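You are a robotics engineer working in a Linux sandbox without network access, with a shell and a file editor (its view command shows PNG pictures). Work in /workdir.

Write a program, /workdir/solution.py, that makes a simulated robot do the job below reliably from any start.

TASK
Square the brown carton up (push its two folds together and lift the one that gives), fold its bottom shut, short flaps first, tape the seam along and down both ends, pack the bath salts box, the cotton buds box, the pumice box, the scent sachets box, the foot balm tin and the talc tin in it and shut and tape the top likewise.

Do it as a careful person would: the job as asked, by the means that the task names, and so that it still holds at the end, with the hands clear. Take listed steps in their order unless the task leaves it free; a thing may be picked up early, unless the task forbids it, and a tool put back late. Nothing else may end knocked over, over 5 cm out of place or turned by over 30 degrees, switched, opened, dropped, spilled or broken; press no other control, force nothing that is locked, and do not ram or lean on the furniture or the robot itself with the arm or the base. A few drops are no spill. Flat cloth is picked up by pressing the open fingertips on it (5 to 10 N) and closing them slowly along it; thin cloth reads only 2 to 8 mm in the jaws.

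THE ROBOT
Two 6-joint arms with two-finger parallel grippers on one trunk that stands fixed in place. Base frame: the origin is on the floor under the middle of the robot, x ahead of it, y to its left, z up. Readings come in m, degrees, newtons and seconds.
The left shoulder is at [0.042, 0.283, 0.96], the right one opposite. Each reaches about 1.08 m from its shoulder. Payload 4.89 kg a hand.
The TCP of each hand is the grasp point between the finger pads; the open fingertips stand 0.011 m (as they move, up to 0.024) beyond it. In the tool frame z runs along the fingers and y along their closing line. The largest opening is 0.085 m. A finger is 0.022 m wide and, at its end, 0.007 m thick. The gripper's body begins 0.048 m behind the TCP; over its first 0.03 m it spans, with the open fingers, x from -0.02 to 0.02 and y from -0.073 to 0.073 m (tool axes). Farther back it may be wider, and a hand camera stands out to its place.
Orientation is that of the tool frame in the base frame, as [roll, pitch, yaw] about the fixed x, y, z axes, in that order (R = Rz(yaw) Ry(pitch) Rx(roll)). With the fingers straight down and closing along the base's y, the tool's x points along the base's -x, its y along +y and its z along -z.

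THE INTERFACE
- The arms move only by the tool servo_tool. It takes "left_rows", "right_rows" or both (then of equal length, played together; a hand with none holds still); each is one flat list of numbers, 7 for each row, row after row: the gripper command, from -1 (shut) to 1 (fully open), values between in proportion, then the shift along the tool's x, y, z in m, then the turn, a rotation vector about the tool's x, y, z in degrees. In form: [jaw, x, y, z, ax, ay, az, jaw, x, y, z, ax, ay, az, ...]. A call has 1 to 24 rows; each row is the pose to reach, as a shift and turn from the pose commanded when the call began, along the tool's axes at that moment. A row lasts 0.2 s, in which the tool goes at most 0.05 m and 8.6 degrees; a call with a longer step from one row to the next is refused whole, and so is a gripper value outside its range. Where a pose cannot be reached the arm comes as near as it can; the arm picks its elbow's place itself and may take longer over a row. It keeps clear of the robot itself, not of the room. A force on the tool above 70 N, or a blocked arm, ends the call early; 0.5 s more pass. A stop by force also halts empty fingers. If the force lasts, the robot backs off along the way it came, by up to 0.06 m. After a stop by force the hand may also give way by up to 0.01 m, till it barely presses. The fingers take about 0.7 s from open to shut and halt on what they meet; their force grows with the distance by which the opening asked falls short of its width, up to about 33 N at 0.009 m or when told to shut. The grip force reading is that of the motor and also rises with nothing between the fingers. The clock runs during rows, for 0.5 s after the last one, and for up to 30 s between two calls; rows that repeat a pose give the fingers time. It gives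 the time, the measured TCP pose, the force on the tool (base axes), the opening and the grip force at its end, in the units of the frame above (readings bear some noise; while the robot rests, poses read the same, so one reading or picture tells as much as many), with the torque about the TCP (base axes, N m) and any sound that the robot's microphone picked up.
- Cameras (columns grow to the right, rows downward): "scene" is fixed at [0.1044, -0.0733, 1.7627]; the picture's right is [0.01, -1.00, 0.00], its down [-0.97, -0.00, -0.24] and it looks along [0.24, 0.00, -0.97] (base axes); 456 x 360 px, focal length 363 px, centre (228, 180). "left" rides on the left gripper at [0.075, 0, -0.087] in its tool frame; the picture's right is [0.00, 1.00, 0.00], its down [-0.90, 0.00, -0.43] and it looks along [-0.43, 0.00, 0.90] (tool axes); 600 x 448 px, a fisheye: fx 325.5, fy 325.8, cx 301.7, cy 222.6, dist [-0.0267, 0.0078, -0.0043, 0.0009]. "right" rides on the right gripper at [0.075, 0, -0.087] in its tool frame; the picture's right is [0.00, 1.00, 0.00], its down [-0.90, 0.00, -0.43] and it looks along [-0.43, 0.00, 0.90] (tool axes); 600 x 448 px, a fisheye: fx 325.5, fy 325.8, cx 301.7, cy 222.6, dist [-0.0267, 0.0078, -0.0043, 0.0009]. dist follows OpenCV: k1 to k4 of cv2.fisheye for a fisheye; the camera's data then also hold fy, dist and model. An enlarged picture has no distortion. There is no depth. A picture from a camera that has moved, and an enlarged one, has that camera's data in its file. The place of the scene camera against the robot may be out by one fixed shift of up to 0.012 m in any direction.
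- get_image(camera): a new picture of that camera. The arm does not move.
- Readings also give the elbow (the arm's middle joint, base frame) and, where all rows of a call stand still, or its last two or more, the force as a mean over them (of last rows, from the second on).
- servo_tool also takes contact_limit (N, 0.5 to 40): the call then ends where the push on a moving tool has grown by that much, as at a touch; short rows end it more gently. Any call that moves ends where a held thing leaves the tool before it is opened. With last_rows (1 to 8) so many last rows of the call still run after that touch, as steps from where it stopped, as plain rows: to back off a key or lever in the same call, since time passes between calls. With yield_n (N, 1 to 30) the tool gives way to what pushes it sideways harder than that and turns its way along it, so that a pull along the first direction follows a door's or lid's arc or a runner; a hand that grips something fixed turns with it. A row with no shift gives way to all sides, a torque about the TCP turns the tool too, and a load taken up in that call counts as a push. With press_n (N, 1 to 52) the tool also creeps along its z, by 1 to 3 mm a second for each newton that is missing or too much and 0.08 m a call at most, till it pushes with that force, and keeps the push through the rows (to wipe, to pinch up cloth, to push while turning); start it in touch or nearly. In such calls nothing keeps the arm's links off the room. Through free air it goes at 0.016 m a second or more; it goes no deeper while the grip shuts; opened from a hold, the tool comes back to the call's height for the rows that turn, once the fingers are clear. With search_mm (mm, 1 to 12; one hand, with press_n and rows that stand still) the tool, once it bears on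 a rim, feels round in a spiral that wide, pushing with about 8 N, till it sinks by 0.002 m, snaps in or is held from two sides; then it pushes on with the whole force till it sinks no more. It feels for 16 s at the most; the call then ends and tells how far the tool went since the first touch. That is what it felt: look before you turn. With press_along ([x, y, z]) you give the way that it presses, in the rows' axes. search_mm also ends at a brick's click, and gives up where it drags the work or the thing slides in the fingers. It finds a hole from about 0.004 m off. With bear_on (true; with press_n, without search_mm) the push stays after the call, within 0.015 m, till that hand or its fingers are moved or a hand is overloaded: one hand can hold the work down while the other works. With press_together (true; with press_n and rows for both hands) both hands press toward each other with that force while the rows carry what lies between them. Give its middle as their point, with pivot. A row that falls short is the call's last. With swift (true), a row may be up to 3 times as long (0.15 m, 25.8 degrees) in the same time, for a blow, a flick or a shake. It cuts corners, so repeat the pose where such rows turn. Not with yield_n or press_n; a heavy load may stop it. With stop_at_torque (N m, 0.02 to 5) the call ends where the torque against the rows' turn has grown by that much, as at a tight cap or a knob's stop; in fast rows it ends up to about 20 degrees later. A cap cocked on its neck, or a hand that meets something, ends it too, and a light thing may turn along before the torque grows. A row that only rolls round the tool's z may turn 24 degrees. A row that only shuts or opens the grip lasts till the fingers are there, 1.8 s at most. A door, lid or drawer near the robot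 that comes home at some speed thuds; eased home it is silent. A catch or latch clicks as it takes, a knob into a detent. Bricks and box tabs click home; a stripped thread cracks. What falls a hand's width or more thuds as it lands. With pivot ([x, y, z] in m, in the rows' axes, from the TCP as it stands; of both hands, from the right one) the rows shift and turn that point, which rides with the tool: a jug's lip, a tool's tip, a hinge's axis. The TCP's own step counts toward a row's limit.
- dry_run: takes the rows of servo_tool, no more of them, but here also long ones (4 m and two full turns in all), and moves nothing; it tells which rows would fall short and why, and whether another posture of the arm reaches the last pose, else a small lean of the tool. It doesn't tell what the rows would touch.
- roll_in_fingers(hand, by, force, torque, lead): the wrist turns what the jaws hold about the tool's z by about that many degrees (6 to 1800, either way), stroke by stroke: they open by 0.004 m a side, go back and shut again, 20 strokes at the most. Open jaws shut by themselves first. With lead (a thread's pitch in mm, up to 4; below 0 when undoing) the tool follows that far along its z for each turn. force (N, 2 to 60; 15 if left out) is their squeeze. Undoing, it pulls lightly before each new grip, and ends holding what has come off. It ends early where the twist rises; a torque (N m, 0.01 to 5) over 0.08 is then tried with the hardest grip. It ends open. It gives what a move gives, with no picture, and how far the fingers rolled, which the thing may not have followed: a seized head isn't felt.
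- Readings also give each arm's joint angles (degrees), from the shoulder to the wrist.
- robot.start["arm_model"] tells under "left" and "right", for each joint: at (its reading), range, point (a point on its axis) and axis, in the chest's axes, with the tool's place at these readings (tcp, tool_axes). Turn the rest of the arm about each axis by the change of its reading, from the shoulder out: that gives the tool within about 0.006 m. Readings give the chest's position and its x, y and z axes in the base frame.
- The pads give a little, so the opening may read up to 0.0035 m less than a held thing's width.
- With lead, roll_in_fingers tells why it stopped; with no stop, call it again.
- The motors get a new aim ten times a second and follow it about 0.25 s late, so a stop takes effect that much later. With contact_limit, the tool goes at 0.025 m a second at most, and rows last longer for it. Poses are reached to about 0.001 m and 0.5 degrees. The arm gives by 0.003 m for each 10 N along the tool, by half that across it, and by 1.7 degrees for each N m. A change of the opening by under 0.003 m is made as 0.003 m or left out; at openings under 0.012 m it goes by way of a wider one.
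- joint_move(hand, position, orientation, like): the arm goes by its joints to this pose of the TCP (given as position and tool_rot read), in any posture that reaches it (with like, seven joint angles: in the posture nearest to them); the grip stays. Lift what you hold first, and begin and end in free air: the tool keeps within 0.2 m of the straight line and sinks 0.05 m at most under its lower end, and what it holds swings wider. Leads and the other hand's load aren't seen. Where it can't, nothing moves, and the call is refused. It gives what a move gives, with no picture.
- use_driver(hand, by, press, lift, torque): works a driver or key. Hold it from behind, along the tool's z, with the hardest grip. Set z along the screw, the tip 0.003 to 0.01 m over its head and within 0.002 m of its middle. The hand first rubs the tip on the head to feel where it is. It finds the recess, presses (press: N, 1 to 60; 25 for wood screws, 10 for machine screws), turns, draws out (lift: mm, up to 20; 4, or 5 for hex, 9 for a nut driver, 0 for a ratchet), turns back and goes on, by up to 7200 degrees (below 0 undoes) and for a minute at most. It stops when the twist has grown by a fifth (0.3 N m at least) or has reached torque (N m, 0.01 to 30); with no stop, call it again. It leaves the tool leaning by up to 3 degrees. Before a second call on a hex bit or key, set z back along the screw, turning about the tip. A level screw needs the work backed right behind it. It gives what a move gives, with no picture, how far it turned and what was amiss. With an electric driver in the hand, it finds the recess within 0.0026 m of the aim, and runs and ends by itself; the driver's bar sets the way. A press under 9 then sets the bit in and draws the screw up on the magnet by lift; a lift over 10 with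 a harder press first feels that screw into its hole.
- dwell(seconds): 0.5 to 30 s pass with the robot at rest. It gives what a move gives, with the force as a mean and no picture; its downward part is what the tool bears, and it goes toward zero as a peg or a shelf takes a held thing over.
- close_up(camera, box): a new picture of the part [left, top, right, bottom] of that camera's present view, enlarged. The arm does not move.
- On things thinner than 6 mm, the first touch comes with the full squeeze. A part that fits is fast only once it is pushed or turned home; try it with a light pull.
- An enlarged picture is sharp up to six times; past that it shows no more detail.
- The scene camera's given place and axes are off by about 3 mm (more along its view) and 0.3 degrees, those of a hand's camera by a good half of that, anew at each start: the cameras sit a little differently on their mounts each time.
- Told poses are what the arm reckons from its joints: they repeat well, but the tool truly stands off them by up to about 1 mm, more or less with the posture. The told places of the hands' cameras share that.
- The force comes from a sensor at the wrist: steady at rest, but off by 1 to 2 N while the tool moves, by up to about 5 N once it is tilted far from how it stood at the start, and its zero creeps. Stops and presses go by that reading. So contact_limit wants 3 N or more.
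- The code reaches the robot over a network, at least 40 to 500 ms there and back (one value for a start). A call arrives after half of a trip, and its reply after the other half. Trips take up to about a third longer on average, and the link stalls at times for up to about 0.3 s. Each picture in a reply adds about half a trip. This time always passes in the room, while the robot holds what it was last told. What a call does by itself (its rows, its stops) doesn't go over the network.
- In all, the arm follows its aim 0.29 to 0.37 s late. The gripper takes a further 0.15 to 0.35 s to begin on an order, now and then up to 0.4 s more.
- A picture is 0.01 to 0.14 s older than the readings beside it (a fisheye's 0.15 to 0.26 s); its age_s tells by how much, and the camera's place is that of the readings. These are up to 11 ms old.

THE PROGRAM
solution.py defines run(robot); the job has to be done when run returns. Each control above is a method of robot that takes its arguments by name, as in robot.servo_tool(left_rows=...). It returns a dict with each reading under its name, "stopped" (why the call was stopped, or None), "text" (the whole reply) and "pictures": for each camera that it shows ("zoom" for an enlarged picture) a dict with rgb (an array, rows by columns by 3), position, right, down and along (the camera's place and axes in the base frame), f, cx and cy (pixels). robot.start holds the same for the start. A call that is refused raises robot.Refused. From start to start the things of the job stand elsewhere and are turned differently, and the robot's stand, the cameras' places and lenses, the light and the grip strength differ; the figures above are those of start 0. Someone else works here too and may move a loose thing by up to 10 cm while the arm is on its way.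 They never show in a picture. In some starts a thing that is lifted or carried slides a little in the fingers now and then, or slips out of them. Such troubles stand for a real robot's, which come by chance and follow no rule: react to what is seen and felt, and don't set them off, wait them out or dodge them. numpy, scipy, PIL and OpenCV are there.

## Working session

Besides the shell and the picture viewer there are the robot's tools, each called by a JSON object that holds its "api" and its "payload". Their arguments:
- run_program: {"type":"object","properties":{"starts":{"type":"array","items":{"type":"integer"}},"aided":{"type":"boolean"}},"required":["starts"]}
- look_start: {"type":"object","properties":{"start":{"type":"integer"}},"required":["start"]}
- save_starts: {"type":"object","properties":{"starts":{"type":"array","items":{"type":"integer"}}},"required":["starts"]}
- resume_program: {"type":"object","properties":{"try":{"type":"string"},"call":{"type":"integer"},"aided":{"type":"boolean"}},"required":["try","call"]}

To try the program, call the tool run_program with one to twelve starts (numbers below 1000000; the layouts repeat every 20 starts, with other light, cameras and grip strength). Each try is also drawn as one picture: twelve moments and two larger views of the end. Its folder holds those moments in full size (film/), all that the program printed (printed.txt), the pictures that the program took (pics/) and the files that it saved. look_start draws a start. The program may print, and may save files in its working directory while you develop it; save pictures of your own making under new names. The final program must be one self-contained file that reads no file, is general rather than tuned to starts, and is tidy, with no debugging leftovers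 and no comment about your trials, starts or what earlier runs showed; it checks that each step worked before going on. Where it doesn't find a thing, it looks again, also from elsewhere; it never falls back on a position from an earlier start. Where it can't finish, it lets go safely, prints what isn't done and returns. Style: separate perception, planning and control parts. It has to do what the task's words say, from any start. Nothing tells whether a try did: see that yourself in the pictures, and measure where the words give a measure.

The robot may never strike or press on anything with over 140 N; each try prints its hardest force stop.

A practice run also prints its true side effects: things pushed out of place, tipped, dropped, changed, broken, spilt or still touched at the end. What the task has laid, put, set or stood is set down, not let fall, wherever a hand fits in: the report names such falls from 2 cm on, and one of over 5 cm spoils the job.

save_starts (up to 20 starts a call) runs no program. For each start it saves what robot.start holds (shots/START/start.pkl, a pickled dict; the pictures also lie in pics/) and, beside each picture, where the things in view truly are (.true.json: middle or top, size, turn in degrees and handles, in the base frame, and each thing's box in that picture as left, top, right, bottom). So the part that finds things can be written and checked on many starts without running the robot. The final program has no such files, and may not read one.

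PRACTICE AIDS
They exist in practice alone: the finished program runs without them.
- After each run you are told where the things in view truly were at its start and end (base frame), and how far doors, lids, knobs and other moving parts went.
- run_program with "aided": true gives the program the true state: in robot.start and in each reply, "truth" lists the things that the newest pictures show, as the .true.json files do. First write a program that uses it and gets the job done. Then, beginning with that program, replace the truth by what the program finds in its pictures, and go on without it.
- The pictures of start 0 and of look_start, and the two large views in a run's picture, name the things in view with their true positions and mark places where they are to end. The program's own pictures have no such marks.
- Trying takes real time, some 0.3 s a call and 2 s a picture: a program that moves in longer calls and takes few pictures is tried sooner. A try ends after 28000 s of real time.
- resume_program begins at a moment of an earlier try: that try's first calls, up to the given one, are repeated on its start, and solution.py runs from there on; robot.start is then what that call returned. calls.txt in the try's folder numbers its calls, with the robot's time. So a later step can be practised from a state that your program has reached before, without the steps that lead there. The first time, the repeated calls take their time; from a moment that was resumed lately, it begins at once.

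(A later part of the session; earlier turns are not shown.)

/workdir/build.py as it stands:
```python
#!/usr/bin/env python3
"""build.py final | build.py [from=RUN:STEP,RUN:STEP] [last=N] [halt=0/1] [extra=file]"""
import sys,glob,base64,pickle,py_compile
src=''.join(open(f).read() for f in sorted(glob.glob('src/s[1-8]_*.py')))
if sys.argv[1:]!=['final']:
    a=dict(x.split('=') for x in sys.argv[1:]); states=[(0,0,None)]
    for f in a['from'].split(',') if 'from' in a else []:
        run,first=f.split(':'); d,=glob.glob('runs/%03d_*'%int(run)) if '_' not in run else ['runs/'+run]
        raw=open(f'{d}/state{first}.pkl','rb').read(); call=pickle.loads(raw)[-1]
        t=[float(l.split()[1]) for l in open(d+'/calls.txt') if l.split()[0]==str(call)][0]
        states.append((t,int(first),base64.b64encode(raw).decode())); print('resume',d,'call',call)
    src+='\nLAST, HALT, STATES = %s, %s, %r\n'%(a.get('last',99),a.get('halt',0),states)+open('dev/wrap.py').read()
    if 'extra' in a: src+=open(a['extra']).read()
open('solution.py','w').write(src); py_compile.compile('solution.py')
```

```bash
cd /workdir; cat src/s6_plan.py; cat src/s4_arm.py
```

```text
# ======================================================================================
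# Planning: choosing among options, places and routes
# ======================================================================================

PLENTY, ENOUGH = 0.025, 0.008      # clearances


class Setback(Exception):
    """Something did not go as planned."""


class OutOfReach(Setback):
    """An arm could not take a pose."""


def samples(option):
    """The keys of each hand at up to three rows of each phase."""
    state, rows = {}, []
    for phase in option.phases:
        chosen = np.linspace(-1, len(phase) - 1, 4)[1:].round().clip(0)
        for index, row in enumerate(phase):
            state = {**state, **row}
            rows += [state] * (index in chosen)
    return {hand: [row[hand] for row in rows] for hand in option.bends}


def clearance(frames, options, boxes, own=None):
    """The least clearance of options (columns) that are carried out in some frames (rows).

    own is the box of the thing worked on, in those frames; the arms must keep off it, the hands not.
    """
    if not options:
        raise Setback("the hands do not fit there in any way")
    keys, load = [samples(option) for option in options], options[0].load
    room, joints, openings = np.full(len(frames) * len(options), PLENTY), {}, {}
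    for hand in options[0].bends:
        tools = np.asarray(frames)[:, None, None] @ np.array([[key.tool for key in each[hand]] for each in keys])
        angles = inverse(hand, tools, np.array([[option.bends[hand]] for option in options])).reshape(len(room), -1, 6)
        leap = np.nan_to_num(np.abs(np.diff(angles, axis=1))).max((1, 2), initial=0)
        swing = np.nan_to_num(np.abs(angles[..., 4])).min(-1)
        room = np.minimum.reduce([room, joint_room(angles).min(-1), 0.002 * (swing - LEAST_SWING),
                                  0.002 * (140 - leap)])
        joints[hand] = angles
        openings[hand] = np.tile([[key.opening for key in each[hand]] for each in keys], (len(frames), 1))
    frames = np.repeat(frames, len(options), 0)
    for row in range(angles.shape[1]):
        alive = np.flatnonzero(room > 0)
        for part in (alive[first:first + 500] for first in range(0, len(alive), 500)):
            arms = [Arm(hand, joints[hand][part, row], openings[hand][part, row], load if hand == "left" else None)
                    for hand in joints]
            gaps = [arms[0].gap(arms[1] if len(arms) > 1 else Arm(OTHER[hand], PARKED[None], MOST_OPEN))]
            for arm in arms:
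                gaps += [arm.own_room(), level_room(arm.body), box_gap(arm.balls[:, FROM_ELBOW], boxes)]
                gaps += [box_gap(arm.links[:, FROM_ELBOW], [Box(frames[part] @ own.frame, own.half)])] if own else []
            room[part] = np.minimum.reduce([room[part]] + gaps)
    return room.reshape(-1, len(options))


def choose(frame, options, boxes, own=None):
    """The first option with ample clearance, or else that with the most, and its clearance."""
    groups = [list(alike) for _, alike in groupby(options, lambda option: set(option.bends))] or [[]]
    room = np.concatenate([clearance([frame], group, boxes, own)[0] for group in groups])
    best = np.argmax(np.minimum(room, 2 * ENOUGH))
    return options[best], room[best]


# A step is a list of parts, each a list of options, in a frame that lies at offset from the carton's middle.
# The arms and the carton must keep off the boxes, and the carton also out of the spaces.
Step = namedtuple("Step", "offset parts boxes spaces", defaults=([],))
MOUTH = pose(HALF_HEIGHT * Z)


def solid(offset):
    """The carton with its flaps up, in the frame of a step."""
    return Box(np.linalg.inv(offset), np.array([HALF_LENGTH, HALF_WIDTH, HALF_HEIGHT + 0.03]))


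def step_room(cartons, step):
    """The clearance of a step for each of some places of the carton."""
    if not cartons:
        return np.zeros(0)
    frames = np.array([carton.frame() @ step.offset for carton in cartons])
    bodies = np.array([surface(carton.faces()) for carton in cartons])
    room = np.minimum(box_gap(bodies, step.boxes + step.spaces), PLENTY)
    for options in step.parts:
        alive = np.flatnonzero(room > 0)
        if len(alive):
            best = clearance(frames[alive], options, step.boxes, solid(step.offset)).max(-1)
            room[alive] = np.minimum(room[alive], best)
    return room


def spots(carton, board, boxes):
    """The carton at those places on the board where it stands clear of other things."""
    found, overhang = [], 0.045 * bool(carton.roll % 180)       # lying, it has a wide foot
    for frame in around(board, np.arange(-0.09, 0.061, 0.03), np.arange(-0.12, 0.161, 0.04), range(-140, -39, 10)):
        spot = carton._replace(x=frame[0, 3], y=frame[1, 3], yaw=yaw_of(frame))
        balls = surface(spot.faces())
        foot = apply(np.linalg.inv(board), balls[balls[:, 2] < BOARD_Z + 0.01, :3])
        if (np.abs(foot[:, :2]) < BOARD_HALF + overhang).all() and box_gap(balls, boxes + TRUNK) > 0.015:
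            found.append(spot)
    return found


def merit_of(room):
    return np.maximum(room, 0) + np.clip(room, 0, ENOUGH) + ENOUGH * (room > 0)


def plan_carry(start, end, steps, board, boxes, least=-np.inf):
    """Where and how to carry the carton, so that it lies as end does and the coming steps have room.

    The first step must get more clearance than least. Gives the plan's worth, the place and each hand's clasp.
    """
    roll, styles = end.roll - start.roll, {}
    for hand in HANDS:
        options = [clasp_option({hand: style}) for style in clasp_styles(start, roll, hand)]
        rooms = clearance([start.frame()], options, boxes)[0]
        styles[hand] = [option.style for option, room in zip(options, rooms) if room > 0]
    places = spots(end, board, boxes) if all(styles.values()) else []
    clasps = [[clasp_option(style, roll) for style in each] for each in styles.values()]
    arrival = step_room(places, Step(pose(), clasps, boxes))
    score = np.array([-np.dot(apart(start.frame(), place.frame()), (0.004, 0.00002)) for place in places])
    score, room = np.where(arrival > 0, score, -np.inf), np.where(arrival > 0, PLENTY, -PLENTY)
    for index, step in enumerate(steps):
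        alive = np.flatnonzero(room > 0)
        room[alive] = np.minimum(room[alive], step_room([places[i] for i in alive], step))
        score += 0.7 ** index * merit_of(room) - np.where((room <= least) & (index == 0), np.inf, 0)
    best, walls = (-np.inf, None, None), carried(np.linalg.inv(start.frame()), surface(start.faces()))
    hopes = score + 4 * np.minimum(arrival - 1.5 * ENOUGH, 0)
    for index in np.argsort(-hopes)[:40]:
        way = np.array([carrying(start, places[index], share) for share in (0.25, 0.5, 0.75)])
        if hopes[index] > best[0] and box_gap(carried(way, walls), boxes).min() > 0.004:
            chosen, room = plan_clasp(start, places[index], styles, boxes)
            worth = score[index] + 4 * min(room - 1.5 * ENOUGH, 0)
            if room > 0 and worth > best[0]:
                best = worth, places[index], chosen
    return best


def plan_clasp(start, end, styles, boxes):
    """The best clasp of each hand for one carry, and the clearance with both."""
    chosen = {}
    for hand in HANDS:
        chosen.update(choose(pose(), [carry_option(start, end, style) for style in styles[hand]], boxes)[0].style)
    return chosen, clearance([pose()], [carry_option(start, end, chosen)], boxes)[0, 0]


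def plan_slide(frame, faces, options, board, boxes):
    """The shift, in a frame, that takes some faces past other things to where one of some options has room."""
    shifts, balls = grid((0.12, 0.12), 0.01).reshape(-1, 3), surface(faces)
    halfway, frames = (frame @ pose(share * shifts, np.tile(np.eye(3), (len(shifts), 1, 1))) for share in (0.5, 1))
    free = box_gap(carried(halfway, balls), boxes) >= min(box_gap(carried(frame, balls), boxes), 0)
    over = (np.abs(apply(np.linalg.inv(board) @ frames, balls[:, :3])[..., :2]) - BOARD_HALF).max((1, 2))
    room = np.minimum(clearance(frames, options, boxes).max(-1), box_gap(carried(frames, balls), boxes))
    worth = np.minimum(room, ENOUGH + 0.004) - 0.02 * np.linalg.norm(shifts, axis=-1) - 0.2 * np.maximum(over, 0)
    return shifts[np.argmax(np.where(free, worth, -np.inf))]


def plan_gun_grip(places, boxes):
    """The gun's frame in a hand that takes it as upright as its reach to some places allows, and the clearance."""
    grips = [gun_in_hand(lean) for lean in (0, 8, 14, 17, 20)]
    rooms = [min(ENOUGH, *(choose(place, gun_options(grip, place), boxes)[1] for place in places)) for grip in grips]
    return grips[np.argmax(rooms)], max(rooms)


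def plan_packing(name, good, carton, packed, boxes):
    """The options for picking a good and for placing it, with one grip, and their clearance."""
    ways, plans = list(product(range(0, 360, 20 if GOODS[name].round else 180), (0.02, 0.014, 0.009))), []
    for hand in HANDS:
        places = place_options(name, hand, packed)
        for place, place_room in zip(places, clearance([carton.frame()], places, boxes, solid(pose()))[0]):
            picks = [pick_option(hand, place.style, *way) for way in ways]
            for pick, (_, spare), room in zip(picks, ways, clearance([good], picks, boxes + [carton.box()])[0]):
                way = span(first_joints(pick, good)[hand], first_joints(place, carton.frame())[hand])
                effort = way + 3 * pick.style.tool[2, 2]
                room = min(room, place_room, spare / 2)
                plans.append((room - 0.001 * np.nan_to_num(effort), pick, place, room))
    return max(plans, key=lambda plan: plan[0])[1:]


def first_joints(option, frame):
    return {hand: inverse(hand, frame @ key.tool, option.bends[hand]) for hand, key in option.phases[0][0].items()}


# ---- Viewpoints

CAMERA_IN_HAND = np.array([0.075, 0, -0.087])
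CLEAR_SIGHT = turned(Y, -11)       # along its z the hand's camera looks past the fingers
SWEEP = np.array([0.012, 0.012, 0.010, 0.006, 0.005, 0.003])      # how far a degree of each joint moves the arm


def span(first, second):
    """About how far an arm moves between two postures."""
    return np.linalg.norm((first - second) * SWEEP, axis=-1)


def viewpoint(hand, joints, target, facing, distance, used, boxes, other):
    """Joint angles near the given ones from which a hand sees a face at target, and not along used directions."""
    views = [(-back, turned(Z, heading)[:3, :3] @ side)
             for heading, lean in product(range(0, 360, 30), (15, 30, 45))
             for back in [leaning(X * cos(heading) + Y * sin(heading), lean)[0]] for side in (X, Y, -X, -Y)]
    sight, side = np.moveaxis(views, 1, 0)
    side = unit(side - sight * (side * sight).sum(-1, keepdims=True))
    cameras = pose(target - distance * sight, np.stack([side, np.cross(sight, side), sight], -1))
    tools = cameras @ CLEAR_SIGHT.T @ pose(-CAMERA_IN_HAND)
    angles, sight = np.concatenate([inverse(hand, tools, bend) for bend in (1, -1)]), np.tile(sight, (2, 1))
    arm = Arm(hand, angles, MOST_OPEN)
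    room = np.minimum.reduce([arm.own_room(), box_gap(arm.balls, boxes), arm.gap(other)])
    likeness = np.max(sight @ np.reshape(list(used) + [0 * Z], (-1, 3)).T, -1)
    cost = np.nan_to_num(span(angles, joints)) + 100 * np.maximum(PLENTY - room, 0)
    cost += 10 * np.maximum(likeness - cos(50), 0) + 10 * np.maximum(sight @ facing + cos(55), 0)
    cost += 0.05 * np.maximum(40 - np.nan_to_num(angles[:, 2]), 0)      # an arm that is almost straight is unsure
    cost[np.nan_to_num(np.abs(angles[:, 4])) < 2 * LEAST_SWING] = np.inf
    return angles[np.argmin(cost)], sight[np.argmin(cost)]


# ---- Routes

class Router:
    """Finds a free way between two postures of both arms, each given as 2 x 6 joint angles.

    With on_edge, the left hand stays near level, as the gun in it must. With a board, loads stay over it.
    """

    def __init__(self, start, goal, openings, loads, on_edge, boxes, board=None):
        self.ends, self.boxes, self.board = np.array([start, goal]), boxes, board
        self.openings, self.loads, self.on_edge = openings, loads, on_edge
        if not np.isfinite(self.ends).all():
            raise Setback("a pose is out of the arms' reach")
        self.at_ends, self.wanted = self.gaps(self.ends), PLENTY

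    def gaps(self, postures):
        """For each posture, each arm's clearance from itself, the things and the board, then that between the arms."""
        arms = [Arm(hand, postures[:, i], self.openings[hand], self.loads[hand]) for i, hand in enumerate(HANDS)]
        gaps = [gap for arm in arms for gap in (arm.own_room(), box_gap(arm.balls, self.boxes), level_room(arm.balls))]
        if self.on_edge:
            gaps[0] = np.minimum(gaps[0], PLENTY + 0.3 * (cos(GUN_TIP - 3) - np.abs(arms[0].tools[:, 2, 2])))
        for i, load in enumerate(self.loads[hand] for hand in HANDS):
            if load is not None and self.board is not None:
                middle = apply(np.linalg.inv(self.board) @ arms[i].tools, load[:, :3]).mean(1)
                inside = (BOARD_HALF + 0.015 - np.abs(middle[:, :2])).min(-1)
                gaps[3 * i + 2] = np.minimum(gaps[3 * i + 2], 0.3 * inside)
        return np.column_stack(gaps + [arms[0].gap(arms[1])])

    def free(self, postures):
        """Near the ends, hardly more clearance is asked for than there is at the ends themselves."""
        away = span(postures[:, None], self.ends)
        away = np.concatenate([np.repeat(away, 3, -1), away.max(-1, keepdims=True)], -1)
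        needed = np.minimum(self.wanted, (self.at_ends - 0.003 + 5 * self.wanted * away).min(1))
        return (self.gaps(postures) > needed).all(-1)

    @staticmethod
    def line(first, second, step=0.02):
        return np.linspace(first, second, int(span(first, second).max() / step) + 2)[1:]

    def advance(self, first, second):
        """The farthest free posture on the line toward second, and whether that is second itself."""
        line = self.line(first, second)
        count = np.argmin(np.append(self.free(line), False))
        return (second, True) if count == len(line) else (line[count - 2] if count > 1 else first, False)

    def route(self):
        """Grow a tree of ways from either end till they meet; then cut the corners."""
        random, trees = np.random.default_rng(0), [[[end]] for end in self.ends]
        spread = np.array([1, 1, 1, 2, 2, 2]) * (span(*self.ends) > 0)[:, None]
        target = self.ends[0]
        for attempt in range(1500):
            self.wanted, chains = np.interp(attempt, (100, 600), (PLENTY, ENOUGH)), []
            for tree in trees if attempt % 2 == 0 else trees[::-1]:
                chain = min(tree, key=lambda known: span(known[-1], target).sum())
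                target, met = self.advance(chain[-1], target)
                chains.append(chain + [target])
                tree.append(chains[-1])
            if met:
                first, second = chains[::1 - 2 * (attempt % 2)]
                return self.shortened(first + second[::-1], random)
            target = self.ends[0] + random.random() * (self.ends[1] - self.ends[0])
            target += random.normal(size=(2, 6)) * spread * random.uniform(3, 35)
            target = np.clip(target, JOINT_LOW, JOINT_HIGH)
        if self.board is None:
            raise Setback("there is no free way for the arms")
        return Router(*self.ends, self.openings, self.loads, self.on_edge, self.boxes).route()

    def shortened(self, corners, random):
        path = np.concatenate([corners[:1]] + [self.line(*pair) for pair in zip(corners, corners[1:])])
        for _ in range(40 * (len(corners) > 5)):
            first, last = np.sort(random.integers(-len(path) // 4, len(path) * 5 // 4, 2).clip(0, len(path) - 1))
            line = self.line(path[first], path[last])
            if len(line) < last - first and self.free(line).all():
                path = np.concatenate([path[:first + 1], line, path[last + 1:]])
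        return path


# ======================================================================================
# Planning: the arms and what they must keep clear of
# ======================================================================================

SIDE = {"left": 1.0, "right": -1.0}
SHOULDER = {hand: np.array([0.06, 0.42 * side, 0.96]) for hand, side in SIDE.items()}
UPPER_ARM, FOREARM, WRIST_OFFSET, WRIST, HAND_LENGTH = 0.425, 0.3922, 0.1337, 0.100, 0.242
JOINT_LOW = np.array([-165.0, -90, 12, -62, -147, -172])        # swung farther, the hand may meet its own wrist
JOINT_HIGH = np.array([165.0, 108, 160, 269, 147, 172])
PARKED = np.array([-30.0, -15, 80, 65, 90, -30])       # high up, beside the work
LEAST_SWING = 10        # nearer to zero the wrist locks
MOST_OPEN = 0.085
LINK_MARGIN = 0.008     # the robot halts by itself before its links meet
FROM_ELBOW, PALM = slice(17, None), slice(-12)      # among an arm's balls, and among a hand's
TRUNK = [Box(pose((-0.12, 0, 0.4)), np.array([0.3, 0.7, 0.405])),       # deck
         Box(pose((-0.063, 0, 1.3)), np.array([0.035, 0.035, 0.5])),    # mast
         Box(pose((0, 0, 1.8)), np.array([0.2, 0.2, 0.1]))]             # scene camera


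def finger_length(opening):
    """How far the fingertips stand beyond the TCP."""
    return np.interp(opening, [0, 0.0425, 0.051, 0.06, 0.073, MOST_OPEN],
                     [0.0235, 0.0215, 0.0206, 0.0187, 0.0155, 0.011])


def forward(hand, joints):
    """For rows of six joint angles: the tool, the links as (start, end, radius, balls), a box round the upper arm."""
    side = SIDE[hand]
    pan, lift, elbow, pitch, swing, roll = np.moveaxis(joints, -1, 0)[..., None]
    out, across = X * cos(pan) - side * Y * sin(pan), Y * cos(pan) + side * X * sin(pan)
    upper, fore, wrist = (out * sin(a) + Z * cos(a) for a in (lift, lift + elbow, lift + elbow - pitch + 90))
    inward = -side * across
    shoulder = SHOULDER[hand] + 0 * out
    knee = shoulder + UPPER_ARM * upper
    wrist1 = knee + FOREARM * fore
    wrist2 = wrist1 + WRIST_OFFSET * inward
    wrist3 = wrist2 + WRIST * wrist
    z = inward * cos(swing) + np.cross(across, wrist) * sin(swing)
    x = side * np.cross(z, wrist) * sin(roll) - wrist * cos(roll)
    links = (
        (shoulder, shoulder + 0.158 * inward, 0.06, 5),
        (shoulder + 0.138 * inward, shoulder + 0.138 * inward + 0.4 * upper, 0.05, 12),
        (knee + 0.027 * inward, knee + 0.147 * inward, 0.055, 4),
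        (knee + 0.007 * inward + 0.01 * fore, wrist1 + 0.007 * inward, 0.039, 14),
        (wrist1 - 0.013 * inward, wrist1 + 0.127 * inward, 0.041, 6),
        (wrist2 - 0.01 * wrist, wrist2 + 0.11 * wrist, 0.041, 5),
        (wrist3 - 0.02 * z, wrist3 + 0.06 * z, 0.041, 4),
    )
    hull = pose((shoulder + knee) / 2 + 0.144 * inward, np.stack([upper, inward, np.cross(upper, inward)], -1))
    tool = pose(wrist3 + HAND_LENGTH * z, np.stack([x, np.cross(z, x), z], -1))
    return tool, links, Box(hull, np.array([0.245, 0.086, 0.072]))


def inverse(hand, tools, bend=1):
    """Joint angles for tool poses, with the elbow up and the wrist bent either way; NaN if out of reach."""
    side, x, z = SIDE[hand], tools[..., :3, 0], tools[..., :3, 2]

    def dot(a, b):
        return (a * b).sum(-1)

    centre = tools[..., :3, 3] - HAND_LENGTH * z - SHOULDER[hand]
    with np.errstate(invalid="ignore", divide="ignore"):
        heading = np.arctan2(centre[..., 1], centre[..., 0])
        heading = heading + side * np.arcsin(WRIST_OFFSET / np.linalg.norm(centre[..., :2], axis=-1))
        out = X * np.cos(heading)[..., None] + Y * np.sin(heading)[..., None]
        across = np.cross(Z, out)
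        wrist = np.expand_dims(bend, -1) * unit(np.cross(z, across))
        reach, rise = dot(centre - WRIST * wrist, out), (centre - WRIST * wrist)[..., 2]
        elbow = np.arccos((reach ** 2 + rise ** 2 - UPPER_ARM ** 2 - FOREARM ** 2) / (2 * UPPER_ARM * FOREARM))
        lift = np.arctan2(reach, rise) - np.arctan2(FOREARM * np.sin(elbow), UPPER_ARM + FOREARM * np.cos(elbow))
        pitch = lift + elbow + np.pi / 2 - np.arctan2(dot(wrist, out), wrist[..., 2])
        swing = bend * np.arccos(-side * dot(across, z))
        roll = np.arctan2(side * dot(np.cross(z, wrist), x), -dot(wrist, x))
        joints = np.degrees(np.stack([-side * heading, lift, elbow, pitch, swing, roll], -1))
        joints[..., 3] = (joints[..., 3] + 76.5) % 360 - 76.5
    return joints


def joint_room(joints):
    """What is left before a joint meets its limit; a degree counts as two millimetres."""
    return 0.002 * np.nan_to_num(np.minimum(joints - JOINT_LOW, JOINT_HIGH - joints).min(-1), nan=-90)


@lru_cache(maxsize=None)
def hand_balls(opening):
    """Balls (x, y, z, radius in tool axes) that cover a hand; its fingers come last."""
    half, tip = opening / 2, finger_length(opening)
    knuckle = np.array([np.interp(opening, [0, 0.05], [0.054, 0.061]),
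                        np.interp(opening, [0, 0.05, MOST_OPEN], [-0.066, -0.079, -0.089])])
    link = np.linspace(knuckle, (half + 0.023, tip - 0.051), 3)
    balls = [(0, 0, -0.16, 0.039), (0, 0, -0.125, 0.039), (0.08, 0, -0.1, 0.021), (0.052, 0, -0.117, 0.01),
             (-0.04, 0, -0.095, 0.018), (-0.04, 0, -0.112, 0.018), (0, 0.02, -0.078, 0.021), (0, -0.02, -0.078, 0.021)]
    balls += [(x, side * y, z, 0.008) for x in (-0.008, 0.008) for side in (1, -1) for y, z in link]
    balls += [(x, side * (half + y), tip - back, r) for x in (-0.005, 0.005) for side in (1, -1)
              for y, back, r in ((0.0065, 0.034, 0.007), (0.0065, 0.019, 0.007), (0.004, 0.005, 0.005))]
    return np.array(balls)


def carried(frames, balls):
    """Balls, given as x, y, z and radius, as some frames carry them."""
    points = apply(frames, balls[..., :3])
    return np.concatenate([points, np.broadcast_to(balls[..., 3:], points.shape[:-1] + (1,))], -1)


def box_gap(balls, boxes):
    """Least gap between a set of balls and some boxes, for each row of balls."""
    gap = np.full(balls.shape[:-2], np.inf)
    for box in boxes:
        over = np.abs(apply(np.linalg.inv(box.frame), balls[..., :3])) - box.half
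        distance = np.linalg.norm(np.maximum(over, 0), axis=-1) + np.minimum(over.max(-1), 0)
        gap = np.minimum(gap, (distance - balls[..., 3]).min(-1, initial=np.inf))
    return gap


def ball_gap(first, second):
    """Least gap between two sets of balls, for each row of them."""
    first, second = np.float32(first), np.float32(second)
    a, b = first[..., :3], second[..., :3]
    square = (a * a).sum(-1)[..., None] + (b * b).sum(-1)[..., None, :] - 2 * a @ np.swapaxes(b, -1, -2)
    return (np.sqrt(np.maximum(square, 0)) - first[..., 3:] - second[..., None, :, 3]).min((-1, -2))


class Arm:
    """One arm in a number of postures, as balls. A load is given as balls in the tool's axes."""

    def __init__(self, hand, joints, openings, load=None):
        tools, links, self.hull = forward(hand, np.nan_to_num(joints))
        self.joints, self.tools = joints, tools
        self.links = np.concatenate([
            np.insert(np.moveaxis(np.linspace(start, end, count), 0, -2), 3, radius + LINK_MARGIN, -1)
            for start, end, radius, count in links], -2)
        self.end = carried(tools, np.array([hand_balls(round(opening, 3)) for opening in np.ravel(openings).tolist()]))
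        self.body = np.concatenate([self.links, self.end[:, PALM]], -2)
        if load is not None:
            self.end = np.concatenate([self.end, carried(tools, load)], -2)
        self.balls = np.concatenate([self.links, self.end], -2)
        self.wide = carried(tools, hand_balls(MOST_OPEN))

    def gap(self, other):
        """The robot itself takes its fingers for open and its upper arms for boxes."""
        gaps = [ball_gap(self.balls, other.balls)]
        for one, two in ((self, other), (other, self)):
            gaps += [ball_gap(one.wide, two.links), box_gap(one.links[:, FROM_ELBOW], [two.hull]),
                     box_gap(one.wide, [two.hull]) - LINK_MARGIN]
        return np.minimum.reduce(gaps)

    def own_room(self):
        """Clearance from its joints' limits, from itself and from the trunk."""
        return np.minimum.reduce([
            joint_room(self.joints),
            ball_gap(self.end, self.links[:, :35]) + LINK_MARGIN,       # hand and arm
            ball_gap(self.links[:, 35:], self.links[:, :13]),           # wrist and shoulder
            box_gap(self.balls[:, FROM_ELBOW], TRUNK)])


def level_room(balls):
    """Clearance from the level of the board."""
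    return (balls[..., 2] - balls[..., 3]).min(-1) - BOARD_Z


def behind(board, frames):
    """The space behind the work, with the leaflet and the worktop at the left, but not where a good stands."""
    places = [y for frame in frames for x, y in [(np.linalg.inv(board) @ frame)[:2, 3]] if x > BOARD_HALF[0] and y < 0]
    ends = np.array([max(places, default=-0.52) + 0.06, 0.2])
    middle, half = board @ pose(ends.mean() * Y), np.ptp(ends) / 2
    return [Box(middle @ pose((0.2425, 0, 0.1245)) @ turned(Y, 27) @ pose(0.04 * X), np.array([0.04, half, 0.149])),
            Box(middle @ pose((0.38, 0, 0.122)), np.array([0.07, half, 0.135])),
            Box(board @ pose((0.625, 0.955, -0.09)), np.array([0.4, 0.5, 0.2]))]
```

```bash
cd /workdir; cat dev/wrap.py; echo -----; cat dev/pm102.py; echo -----; cat dev/probe2.py; echo ----; cat tmp/ed.py; cat fk.sh; ls runs | tail -30
```

```text
# ---- development wrapper
import pickle, base64, sys, time, traceback, json
np.set_printoptions(precision=1, suppress=True, linewidth=200)
_log = open("log.txt", "w")
_job = None
def log(*a):
    _log.write("%d %.0f " % (Spy.calls, Spy.time) + " ".join(str(x) for x in a) + "\n"); _log.flush()
def mm(v): return np.round(np.asarray(v) * 1e3, 1)
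class Spy:
    calls, time, truth, last = 0, 0, {}, None
    def __init__(s, robot): s.robot, s.start, s.Refused = robot, robot.start, robot.Refused
    def __getattr__(s, name):
        def call(**kw):
            r = getattr(s.robot, name)(**kw); Spy.calls += 1; Spy.time = r.get("time_s", Spy.time); Spy.last = r
            for t in r.get("truth") or []: Spy.truth[t["name"]] = dict(t, call=Spy.calls)
            for l in r["text"].split("\n"):
                if not l.startswith(("left_", "right_", "time_s", "chest", "left joints", "right joints", "stops so far", "taken", "hardest press", "heard: rip")) or "snap" in l: log("  MSG", l[:230])
            return r
        return call
def caller():
    return "/".join(f.name for f in traceback.extract_stack()[:-2] if f.name not in ("_run_module_as_main", "_run_code", "run", "attempt", "<lambda>", "<module>", "_attempt", "_w", "<genexpr>"))[-45:]
_play = Rig.play
def play(self, rows, step=ROW_SHIFT, rest=0, touch=None):
    try: return _play(self, rows, step, rest, touch)
    finally:
        c = caller()
        if "follow" not in c:
            log(c, *["%s z%.0f e%.1f F%s T%s o%.1f g%.0f" % (h[0], self.tool(h)[2, 3] * 1e3, apart(self.tool(h), self.aim[h].tool)[0] * 1e3, self.force(h), np.round(np.array(self.reading[h + "_wrist_torque"]) * 10, 1), self.opening(h) * 1e3, self.reading[h + "_grasp_force"]) for h in HANDS if any(h in r for r in rows)])
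Rig.play = play
_bear = Rig.bear
def bear(self, h, force):
    _bear(self, h, force); log(caller(), "bear z%.0f F%s T%s" % (self.tool(h)[2, 3] * 1e3, self.force(h), np.round(np.array(self.reading[h + "_wrist_torque"]) * 10, 1)))
Rig.bear = bear
_follow = Rig.follow
def follow(self, path, openings):
    ok = _follow(self, path, openings)
    cross = [h for i, h in enumerate(HANDS) if path[:, i, 4].min() * path[:, i, 4].max() < 0]
    if not ok: log("  joints", np.array([self.joints(h) for h in HANDS]).ravel())
    if cross or not ok: log("  route", "ok" if ok else "OFF", "crossing", cross, np.array([self.joints(h) for h in HANDS]).ravel() - path[-1].ravel())
    return ok
Rig.follow = follow
_view = Rig.picture
def view(self, camera):
    v = _view(self, camera); sc = _job.scene; board = sc.board
    pickle.dump(dict(picture=Spy.last["pictures"][camera], balls=np.concatenate([self.arm(h).balls[0] for h in HANDS]), board=board, truth=Spy.last.get("truth"), who=caller(),
                     carton=tuple(sc.carton) if sc.carton else None, frames=dict(sc.frames), packed=list(_job.packed)), open("v%04d.pkl" % Spy.calls, "wb"))
    return v
Rig.picture = view
def true_carton():
    T = {k: v for k, v in Spy.truth.items() if v["call"] >= Spy.calls - 1}; g = lambda n: np.array(T["brown carton" + n]["centre"]) if "brown carton" + n in T else None
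    s = ""
    for a, b in ((" left wall", " right wall"), ("", " back wall")):
        if g(a) is not None and g(b) is not None: d = g(a) - g(b); s += " c%s dir %.1f" % (mm((g(a) + g(b)) / 2), np.degrees(np.arctan2(d[1], d[0])))
    return s + " " + " ".join("%s=%.0f" % ("".join({"back": "k", "bottom": "B"}.get(w, w[0]) for w in k.split()[2:]), v["now"]) for k, v in sorted(T.items()) if "now" in v and k.startswith("brown"))
def described(name, frame):
    t = Spy.truth.get("red tape gun" if name == GUN else name)
    s = "%s %s %.1f" % (name, mm(frame[:2, 3]), yaw_of(frame))
    return s + (" err %s %.1f" % (mm(frame[:2, 3] - t["centre"][:2]), (yaw_of(frame) - t["yaw"] + 90) % 180 - 90) if t else "")
def spy_on(name, say):
    inner = globals()[name]
    def _w(*a, **k):
        t0 = time.process_time(); r = inner(*a, **k); s = say(r, *a)
        if s: log(name, s, "(%.1fs)" % (time.process_time() - t0))
        return r
    globals()[name] = _w
spy_on("find_carton", lambda r, v, c, *a: "sup %.2f merit %.2f %s yaw %.1f skew %.1f roll %d %s %s moved %s | %s" % (r.support, r.merit, mm(r.thing[:2]), r.thing.yaw, r.thing.skew, c.roll, np.int32(c.top), np.int32(c.bottom), mm(np.subtract(r.thing[:2], c[:2])), true_carton()))
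spy_on("search", lambda r, v, b, n, *a: "sup %.2f merit %.2f up %.2f %s" % (r.support, r.merit, r.thing[2, 2], described(n, r.thing)))
spy_on("plan_carry", lambda r, *a: "None" if not r[1] else "%.0f %s %.0f roll %d %s" % (r[0] * 1e3, mm(r[1][:2]), r[1].yaw, r[1].roll, np.int32(list(r[2].values())).tolist()))
spy_on("plan_packing", lambda r, n, *a: "take_good" in caller() and "%s %s room %.0f lean %.0f" % (n, list(r[0].bends), r[2] * 1e3, np.degrees(np.arcsin(-r[0].style.tool[0, 2]))))
_slide = Gauge.slide
def slide(self, view):
    r = _slide(self, view); t = Spy.truth.get("red tape gun"); s = ""
    if t and t["call"] >= Spy.calls - 1:
        c, h = apply(np.linalg.inv(_job.rig.tool("left") @ _job.gun_grip), [t["centre"], t["handles"][0]]); s = "true du %.1f dw %.1f" % (c[0] * 1e3, 1e3 * (c[2] + (c[2] - h[2]) * 1.5))
    a, b = apply(r, [GUN_GRIP, GUN_ROLLER]) - [GUN_GRIP, GUN_ROLLER]
    log("gauge du %.1f dw %.1f %s" % (a[0] * 1e3, b[2] * 1e3, s))
    return r
Gauge.slide = slide
spy_on("tape_seen", lambda r, *a: str(np.round(r, 2).tolist()))
_near = Scene.near
def near(self, name, views):
    r = _near(self, name, views)
    if "review" not in caller(): log("near sup %.2f" % r.support, described(name, r.thing))
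    return r
Scene.near = near
_review = Scene.review
def review(self, views):
    old = dict(self.frames); _review(self, views)
    for n, f in self.frames.items():
        if f is not old[n]: log("REVIEW moved by", mm(f[:2, 3] - old[n][:2, 3]), described(n, f))
Scene.review = review
_clear = Job.get_clear
def get_clear(self):
    log("SETBACK", traceback.format_exc().splitlines()[-1], [f.name for f in traceback.extract_tb(sys.exc_info()[2])][1:])
    if HALT: raise SystemExit
    _clear(self)
Job.get_clear = get_clear
_attempt = Job.attempt
def attempt(self, step, n=[-1]):
    n[0] += 1; sc = self.scene
    _, FIRST, STATE = min(STATES, key=lambda s: abs(s[0] - self.rig.robot.start["time_s"]))
    if n[0] < FIRST: return None
    if n[0] == FIRST and STATE:
        sc.board, sc.frames, c, _, g, self.packed, Spy.calls = pickle.loads(base64.b64decode(STATE))
        sc.camera_error = g[1] * np.ones(3) * (np.ndim(g[1]) > 0)
        sc.carton = Carton(*c) if c else None; sc.places = dict(sc.frames)
        self.gun_grip = g[0]; self.homes = g[2] if isinstance(g[2], dict) else {} if g[2] is None else {GUN: g[2]}
        if len(g) > 3: sc.places = g[3]
        if sc.carton: sc.locate_carton()
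    if self.gun_grip is not None: pickle.dump((sc.board, sc.frames, tuple(sc.carton) if sc.carton else None, None, (self.gun_grip, sc.camera_error, self.homes, sc.places), self.packed, Spy.calls), open("state%d.pkl" % n[0], "wb"))
    log("=== STEP", n[0])
    if n[0] > LAST: raise SystemExit
    return _attempt(self, step)
Job.attempt = attempt
def run(robot):
    global _job
    _job = Job(Spy(robot))
    try: _job.run()
    except SystemExit: log("halted")
    except Exception: log(traceback.format_exc()); raise
def _spy_roller(name):
    inner = getattr(Roller, name)
    def _w(self, *a):
        try: return inner(self, *a)
        finally: log("  ROLLER", name, "offset", mm(self.offset))
    setattr(Roller, name, _w)
for _n in ("land", "press", "refit"): _spy_roller(_n)
-----

def _tool_of(v):
    cam = np.column_stack([[0, 1, 0], [-0.9, 0, -0.43], [-0.43, 0, 0.9]]); u, _, w = np.linalg.svd(cam)
    R = v.axes @ (u @ w).T
    return pose(v.origin - R @ CAMERA_IN_HAND, R)
def _pic(f):
    d = json.load(open(f + '.json')); d['rgb'] = cv2.imread(f + '.png')[:, :, ::-1].copy(); return d
_go = Roller.go
def go(self, places, *a, **k):
    try: return _go(self, places, *a, **k)
    finally:
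        s = ""
        if places[-1][0] > 0.08 or places[-1][0] < -0.09:
            r = self.rig.robot.get_image(camera="scene"); self.rig.robot.get_image(camera="left")
            T = Spy.truth; g = T["red tape gun"]; inv = np.linalg.inv(self.frame)
            s = " gun c%s h%s" % (mm(apply(inv, [g["centre"]])[0]), mm(apply(inv, [g["handles"][0]])[0]))
            s += " walls " + " ".join("%s" % mm(apply(inv, [T["brown carton " + w]["centre"]])[0][:2]) for w in ("left wall", "right wall", "back wall") if T.get("brown carton " + w, {"call": 0})["call"] >= Spy.calls - 1)
        G = np.linalg.inv(self.frame) @ self.rig.tool("left") @ self.in_hand
        log("    place", mm(places[-1][:2]), "offset", mm(self.offset), "roller", mm(apply(G, [GUN_ROLLER])[0]), "dF", None if self.free is None else (self.free - self.rig.force("left")) @ self.frame[:3, :3], s)
Roller.go = go
def run(robot):
    global _job
    _job = job = Job(Spy(robot)); sc = job.scene; d = '/workdir/runs/061_start102/pics/'
    sc.board, sc.frames, c, _, g, job.packed, _ = pickle.load(open('/workdir/runs/062_start102/state5.pkl', 'rb'))
    job.gun_grip, sc.camera_error, _, sc.places = g
    sc.carton = Carton(*c)._replace(x=0.6076, y=0.1113, yaw=-123.6)
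    v = View(_pic(d + '118_left')); job.gauge = Gauge(v, _tool_of(v) @ job.gun_grip)
    place = sc.frames[GUN]; job.homes[GUN] = place
    frame = sc.carton.mouth() @ STROKE
    _, holders, braces = taping_parts(job.gun_grip)
    holder, brace = (job.pick_option(frame, o, CARTON, GUN, own=solid(MOUTH)) for o in (holders, braces))
    job.take_up(GUN, "left", holder.load, lambda: job.put_gun_down([place]))
    job.rig.aim["left"] = moved(job.rig.aim["left"], opening=0.0)
    try: job.lay_strip(frame, holder, brace)
    except Exception: log(traceback.format_exc())
-----

def run(robot):
    global _job
    _job = job = Job(Spy(robot)); rig = job.rig
    rig.aim["left"] = moved(rig.aim["left"], opening=0.0)
    grip = pickle.load(open('/workdir/runs/062_start102/state5.pkl', 'rb'))[4][0]
    rig.loads["left"] = carried(grip, GUN_BALLS)
    fr = placed(0.6145, 0.110, 0.9195, 58.4); inv = np.linalg.inv(fr)
    def say(t):
        rig.robot.get_image(camera="scene"); g = Spy.truth["red tape gun"]; G = rig.tool("left") @ grip
        log(t, "roller", mm(apply(inv @ G, [GUN_ROLLER])[0]), "F", rig.force("left") @ fr[:3, :3], "o %.1f" % (rig.opening("left") * 1e3), mm(apply(np.linalg.inv(G), [g["centre"], g["handles"][0]])).tolist())
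    say("start")
    for d in ((-4, 0), (-4, 0), (-4, 0), (0, 8), (0, 8), (0, 8), (0, 8), (8, 0), (8, 0), (8, 0), (8, 0), (8, 0)):
        rig.play([{"left": moved(rig.aim["left"], fr[:3, :3] @ np.array([d[0], 0, d[1]]) * 1e-3)}], step=0.004, rest=3)
        say(str(d))
----
def sub(p,a,b,n=1):
    s=open(p).read(); assert s.count(a)>=1,(p,a); open(p,'w').write(s.replace(a,b) if n==0 else s.replace(a,b,n))
def cut(p,a,b,new):
    s=open(p).read(); i=s.index(a); j=s.index(b,i); open(p,'w').write(s[:i]+new+s[j:])
S1,S2,S3,S4,S5,S6,S7,S8=['/workdir/src/'+f for f in 's1_geom.py s2_things.py s3_see.py s4_arm.py s5_moves.py s6_plan.py s7_rig.py s8_job.py'.split()]
#!/bin/bash
export OMP_NUM_THREADS=1 OPENBLAS_NUM_THREADS=1
timeout 570 python3 tmp/fake.py $1 > tmp/f1.txt 2>&1 &  timeout 570 python3 tmp/fake.py $2 > tmp/f2.txt 2>&1; wait
cat tmp/f1.txt tmp/f2.txt | grep -v "room 2[0-9]\|room 1[0-9]\|^  File\|^    [a-z~^]\| drag \[" | cut -c1-170 | head -${3:-100}
058_start92
058_start93
058_start94
059_start82
059_start86
059_start90
059_start91
060_start10
060_start75
060_start82
060_start90
061_start100
061_start101
061_start102
061_start103
061_start104
061_start105
061_start106
061_start95
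061_start96
061_start97
061_start98
061_start99
062_start102
062_start96
062_start98
063_start102
064_start102
065_start102
066_start102
```

```bash
cd /workdir; diff -r src tmp/src_v15
```

```text
diff -r src/s3_see.py tmp/src_v15/s3_see.py
291c291
<         spreads = np.array([0.001] + [0.002] * len(self.PLACES) + [max(0.0015, abs(change[0]) - 0.003), 0.0015, 0.08])
---
>         spreads = np.array([0.001] + [0.002] * len(self.PLACES) + [0.0015, 0.0015, 0.08])
diff -r src/s7_rig.py tmp/src_v15/s7_rig.py
165c165
<         if self.pried(0.003):
---
>         if self.rig.opening("left") > HANDLE_WIDTH + 0.003:
169,171c169,170
<         """Come up to a face, and draw back from it till the wrist's reading no longer changes."""
<         way = unit(push)
<         self.offset = self.offset - 0.006 * way
---
>         """Come up to a face, not quite in touch."""
>         self.offset = self.offset - 0.006 * unit(push)
173,188c172
<         for _ in range(5):
<             nearer, self.offset = self.rig.force("left"), self.offset - 0.003 * way
<             self.go([place], rest=3)
<             self.free = self.rig.force("left")
<             if (self.free - nearer) @ self.frame[:3, :3] @ way < 0.8 and not self.pried():
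<                 break
<         self.offset = self.offset + 0.006 * way
< 
<     def pried(self, by=0.0007):
<         return self.rig.opening("left") > HANDLE_WIDTH + by
< 
<     def refit(self):
<         """On the seam, whose height is known: take what is felt beyond that for a slide of the gun in the fingers."""
<         slide = self.offset[2] - np.clip(self.offset[2], 0, 0.004)
<         self.in_hand = self.in_hand @ pose(slide * X)
<         self.offset = self.offset + slide * (cos(START_SLOPE) * X - Z)
---
>         self.free, self.offset = self.rig.force("left"), self.offset + 0.003 * unit(push)
197c181,182
<                 if -2 < missing < 1.2 + self.pried():
---
>                 pried = self.rig.opening("left") > HANDLE_WIDTH + 0.0007
>                 if -2 < missing < 1.2 + pried:
diff -r src/s8_job.py tmp/src_v15/s8_job.py
652,654c652,654
<         roller.press(LATE_SEAM[:-1], -TOP_FORCE * Z)
<         roller.refit()
<         roller.press(LATE_SEAM[-1:], -TOP_FORCE * Z)
---
>         roller.press(LATE_SEAM, -TOP_FORCE * Z)
>         roller.go(SECOND_CORNER[:1], rest=2)
>         roller.in_hand = roller.in_hand @ pose(X * difference(roller.in_hand, self.gun_as_held())[0])
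```

```bash
cd /workdir; cp -r src tmp/src_v16a; ./build.py extra=dev/pm102.py
```

```text
(no output)
```

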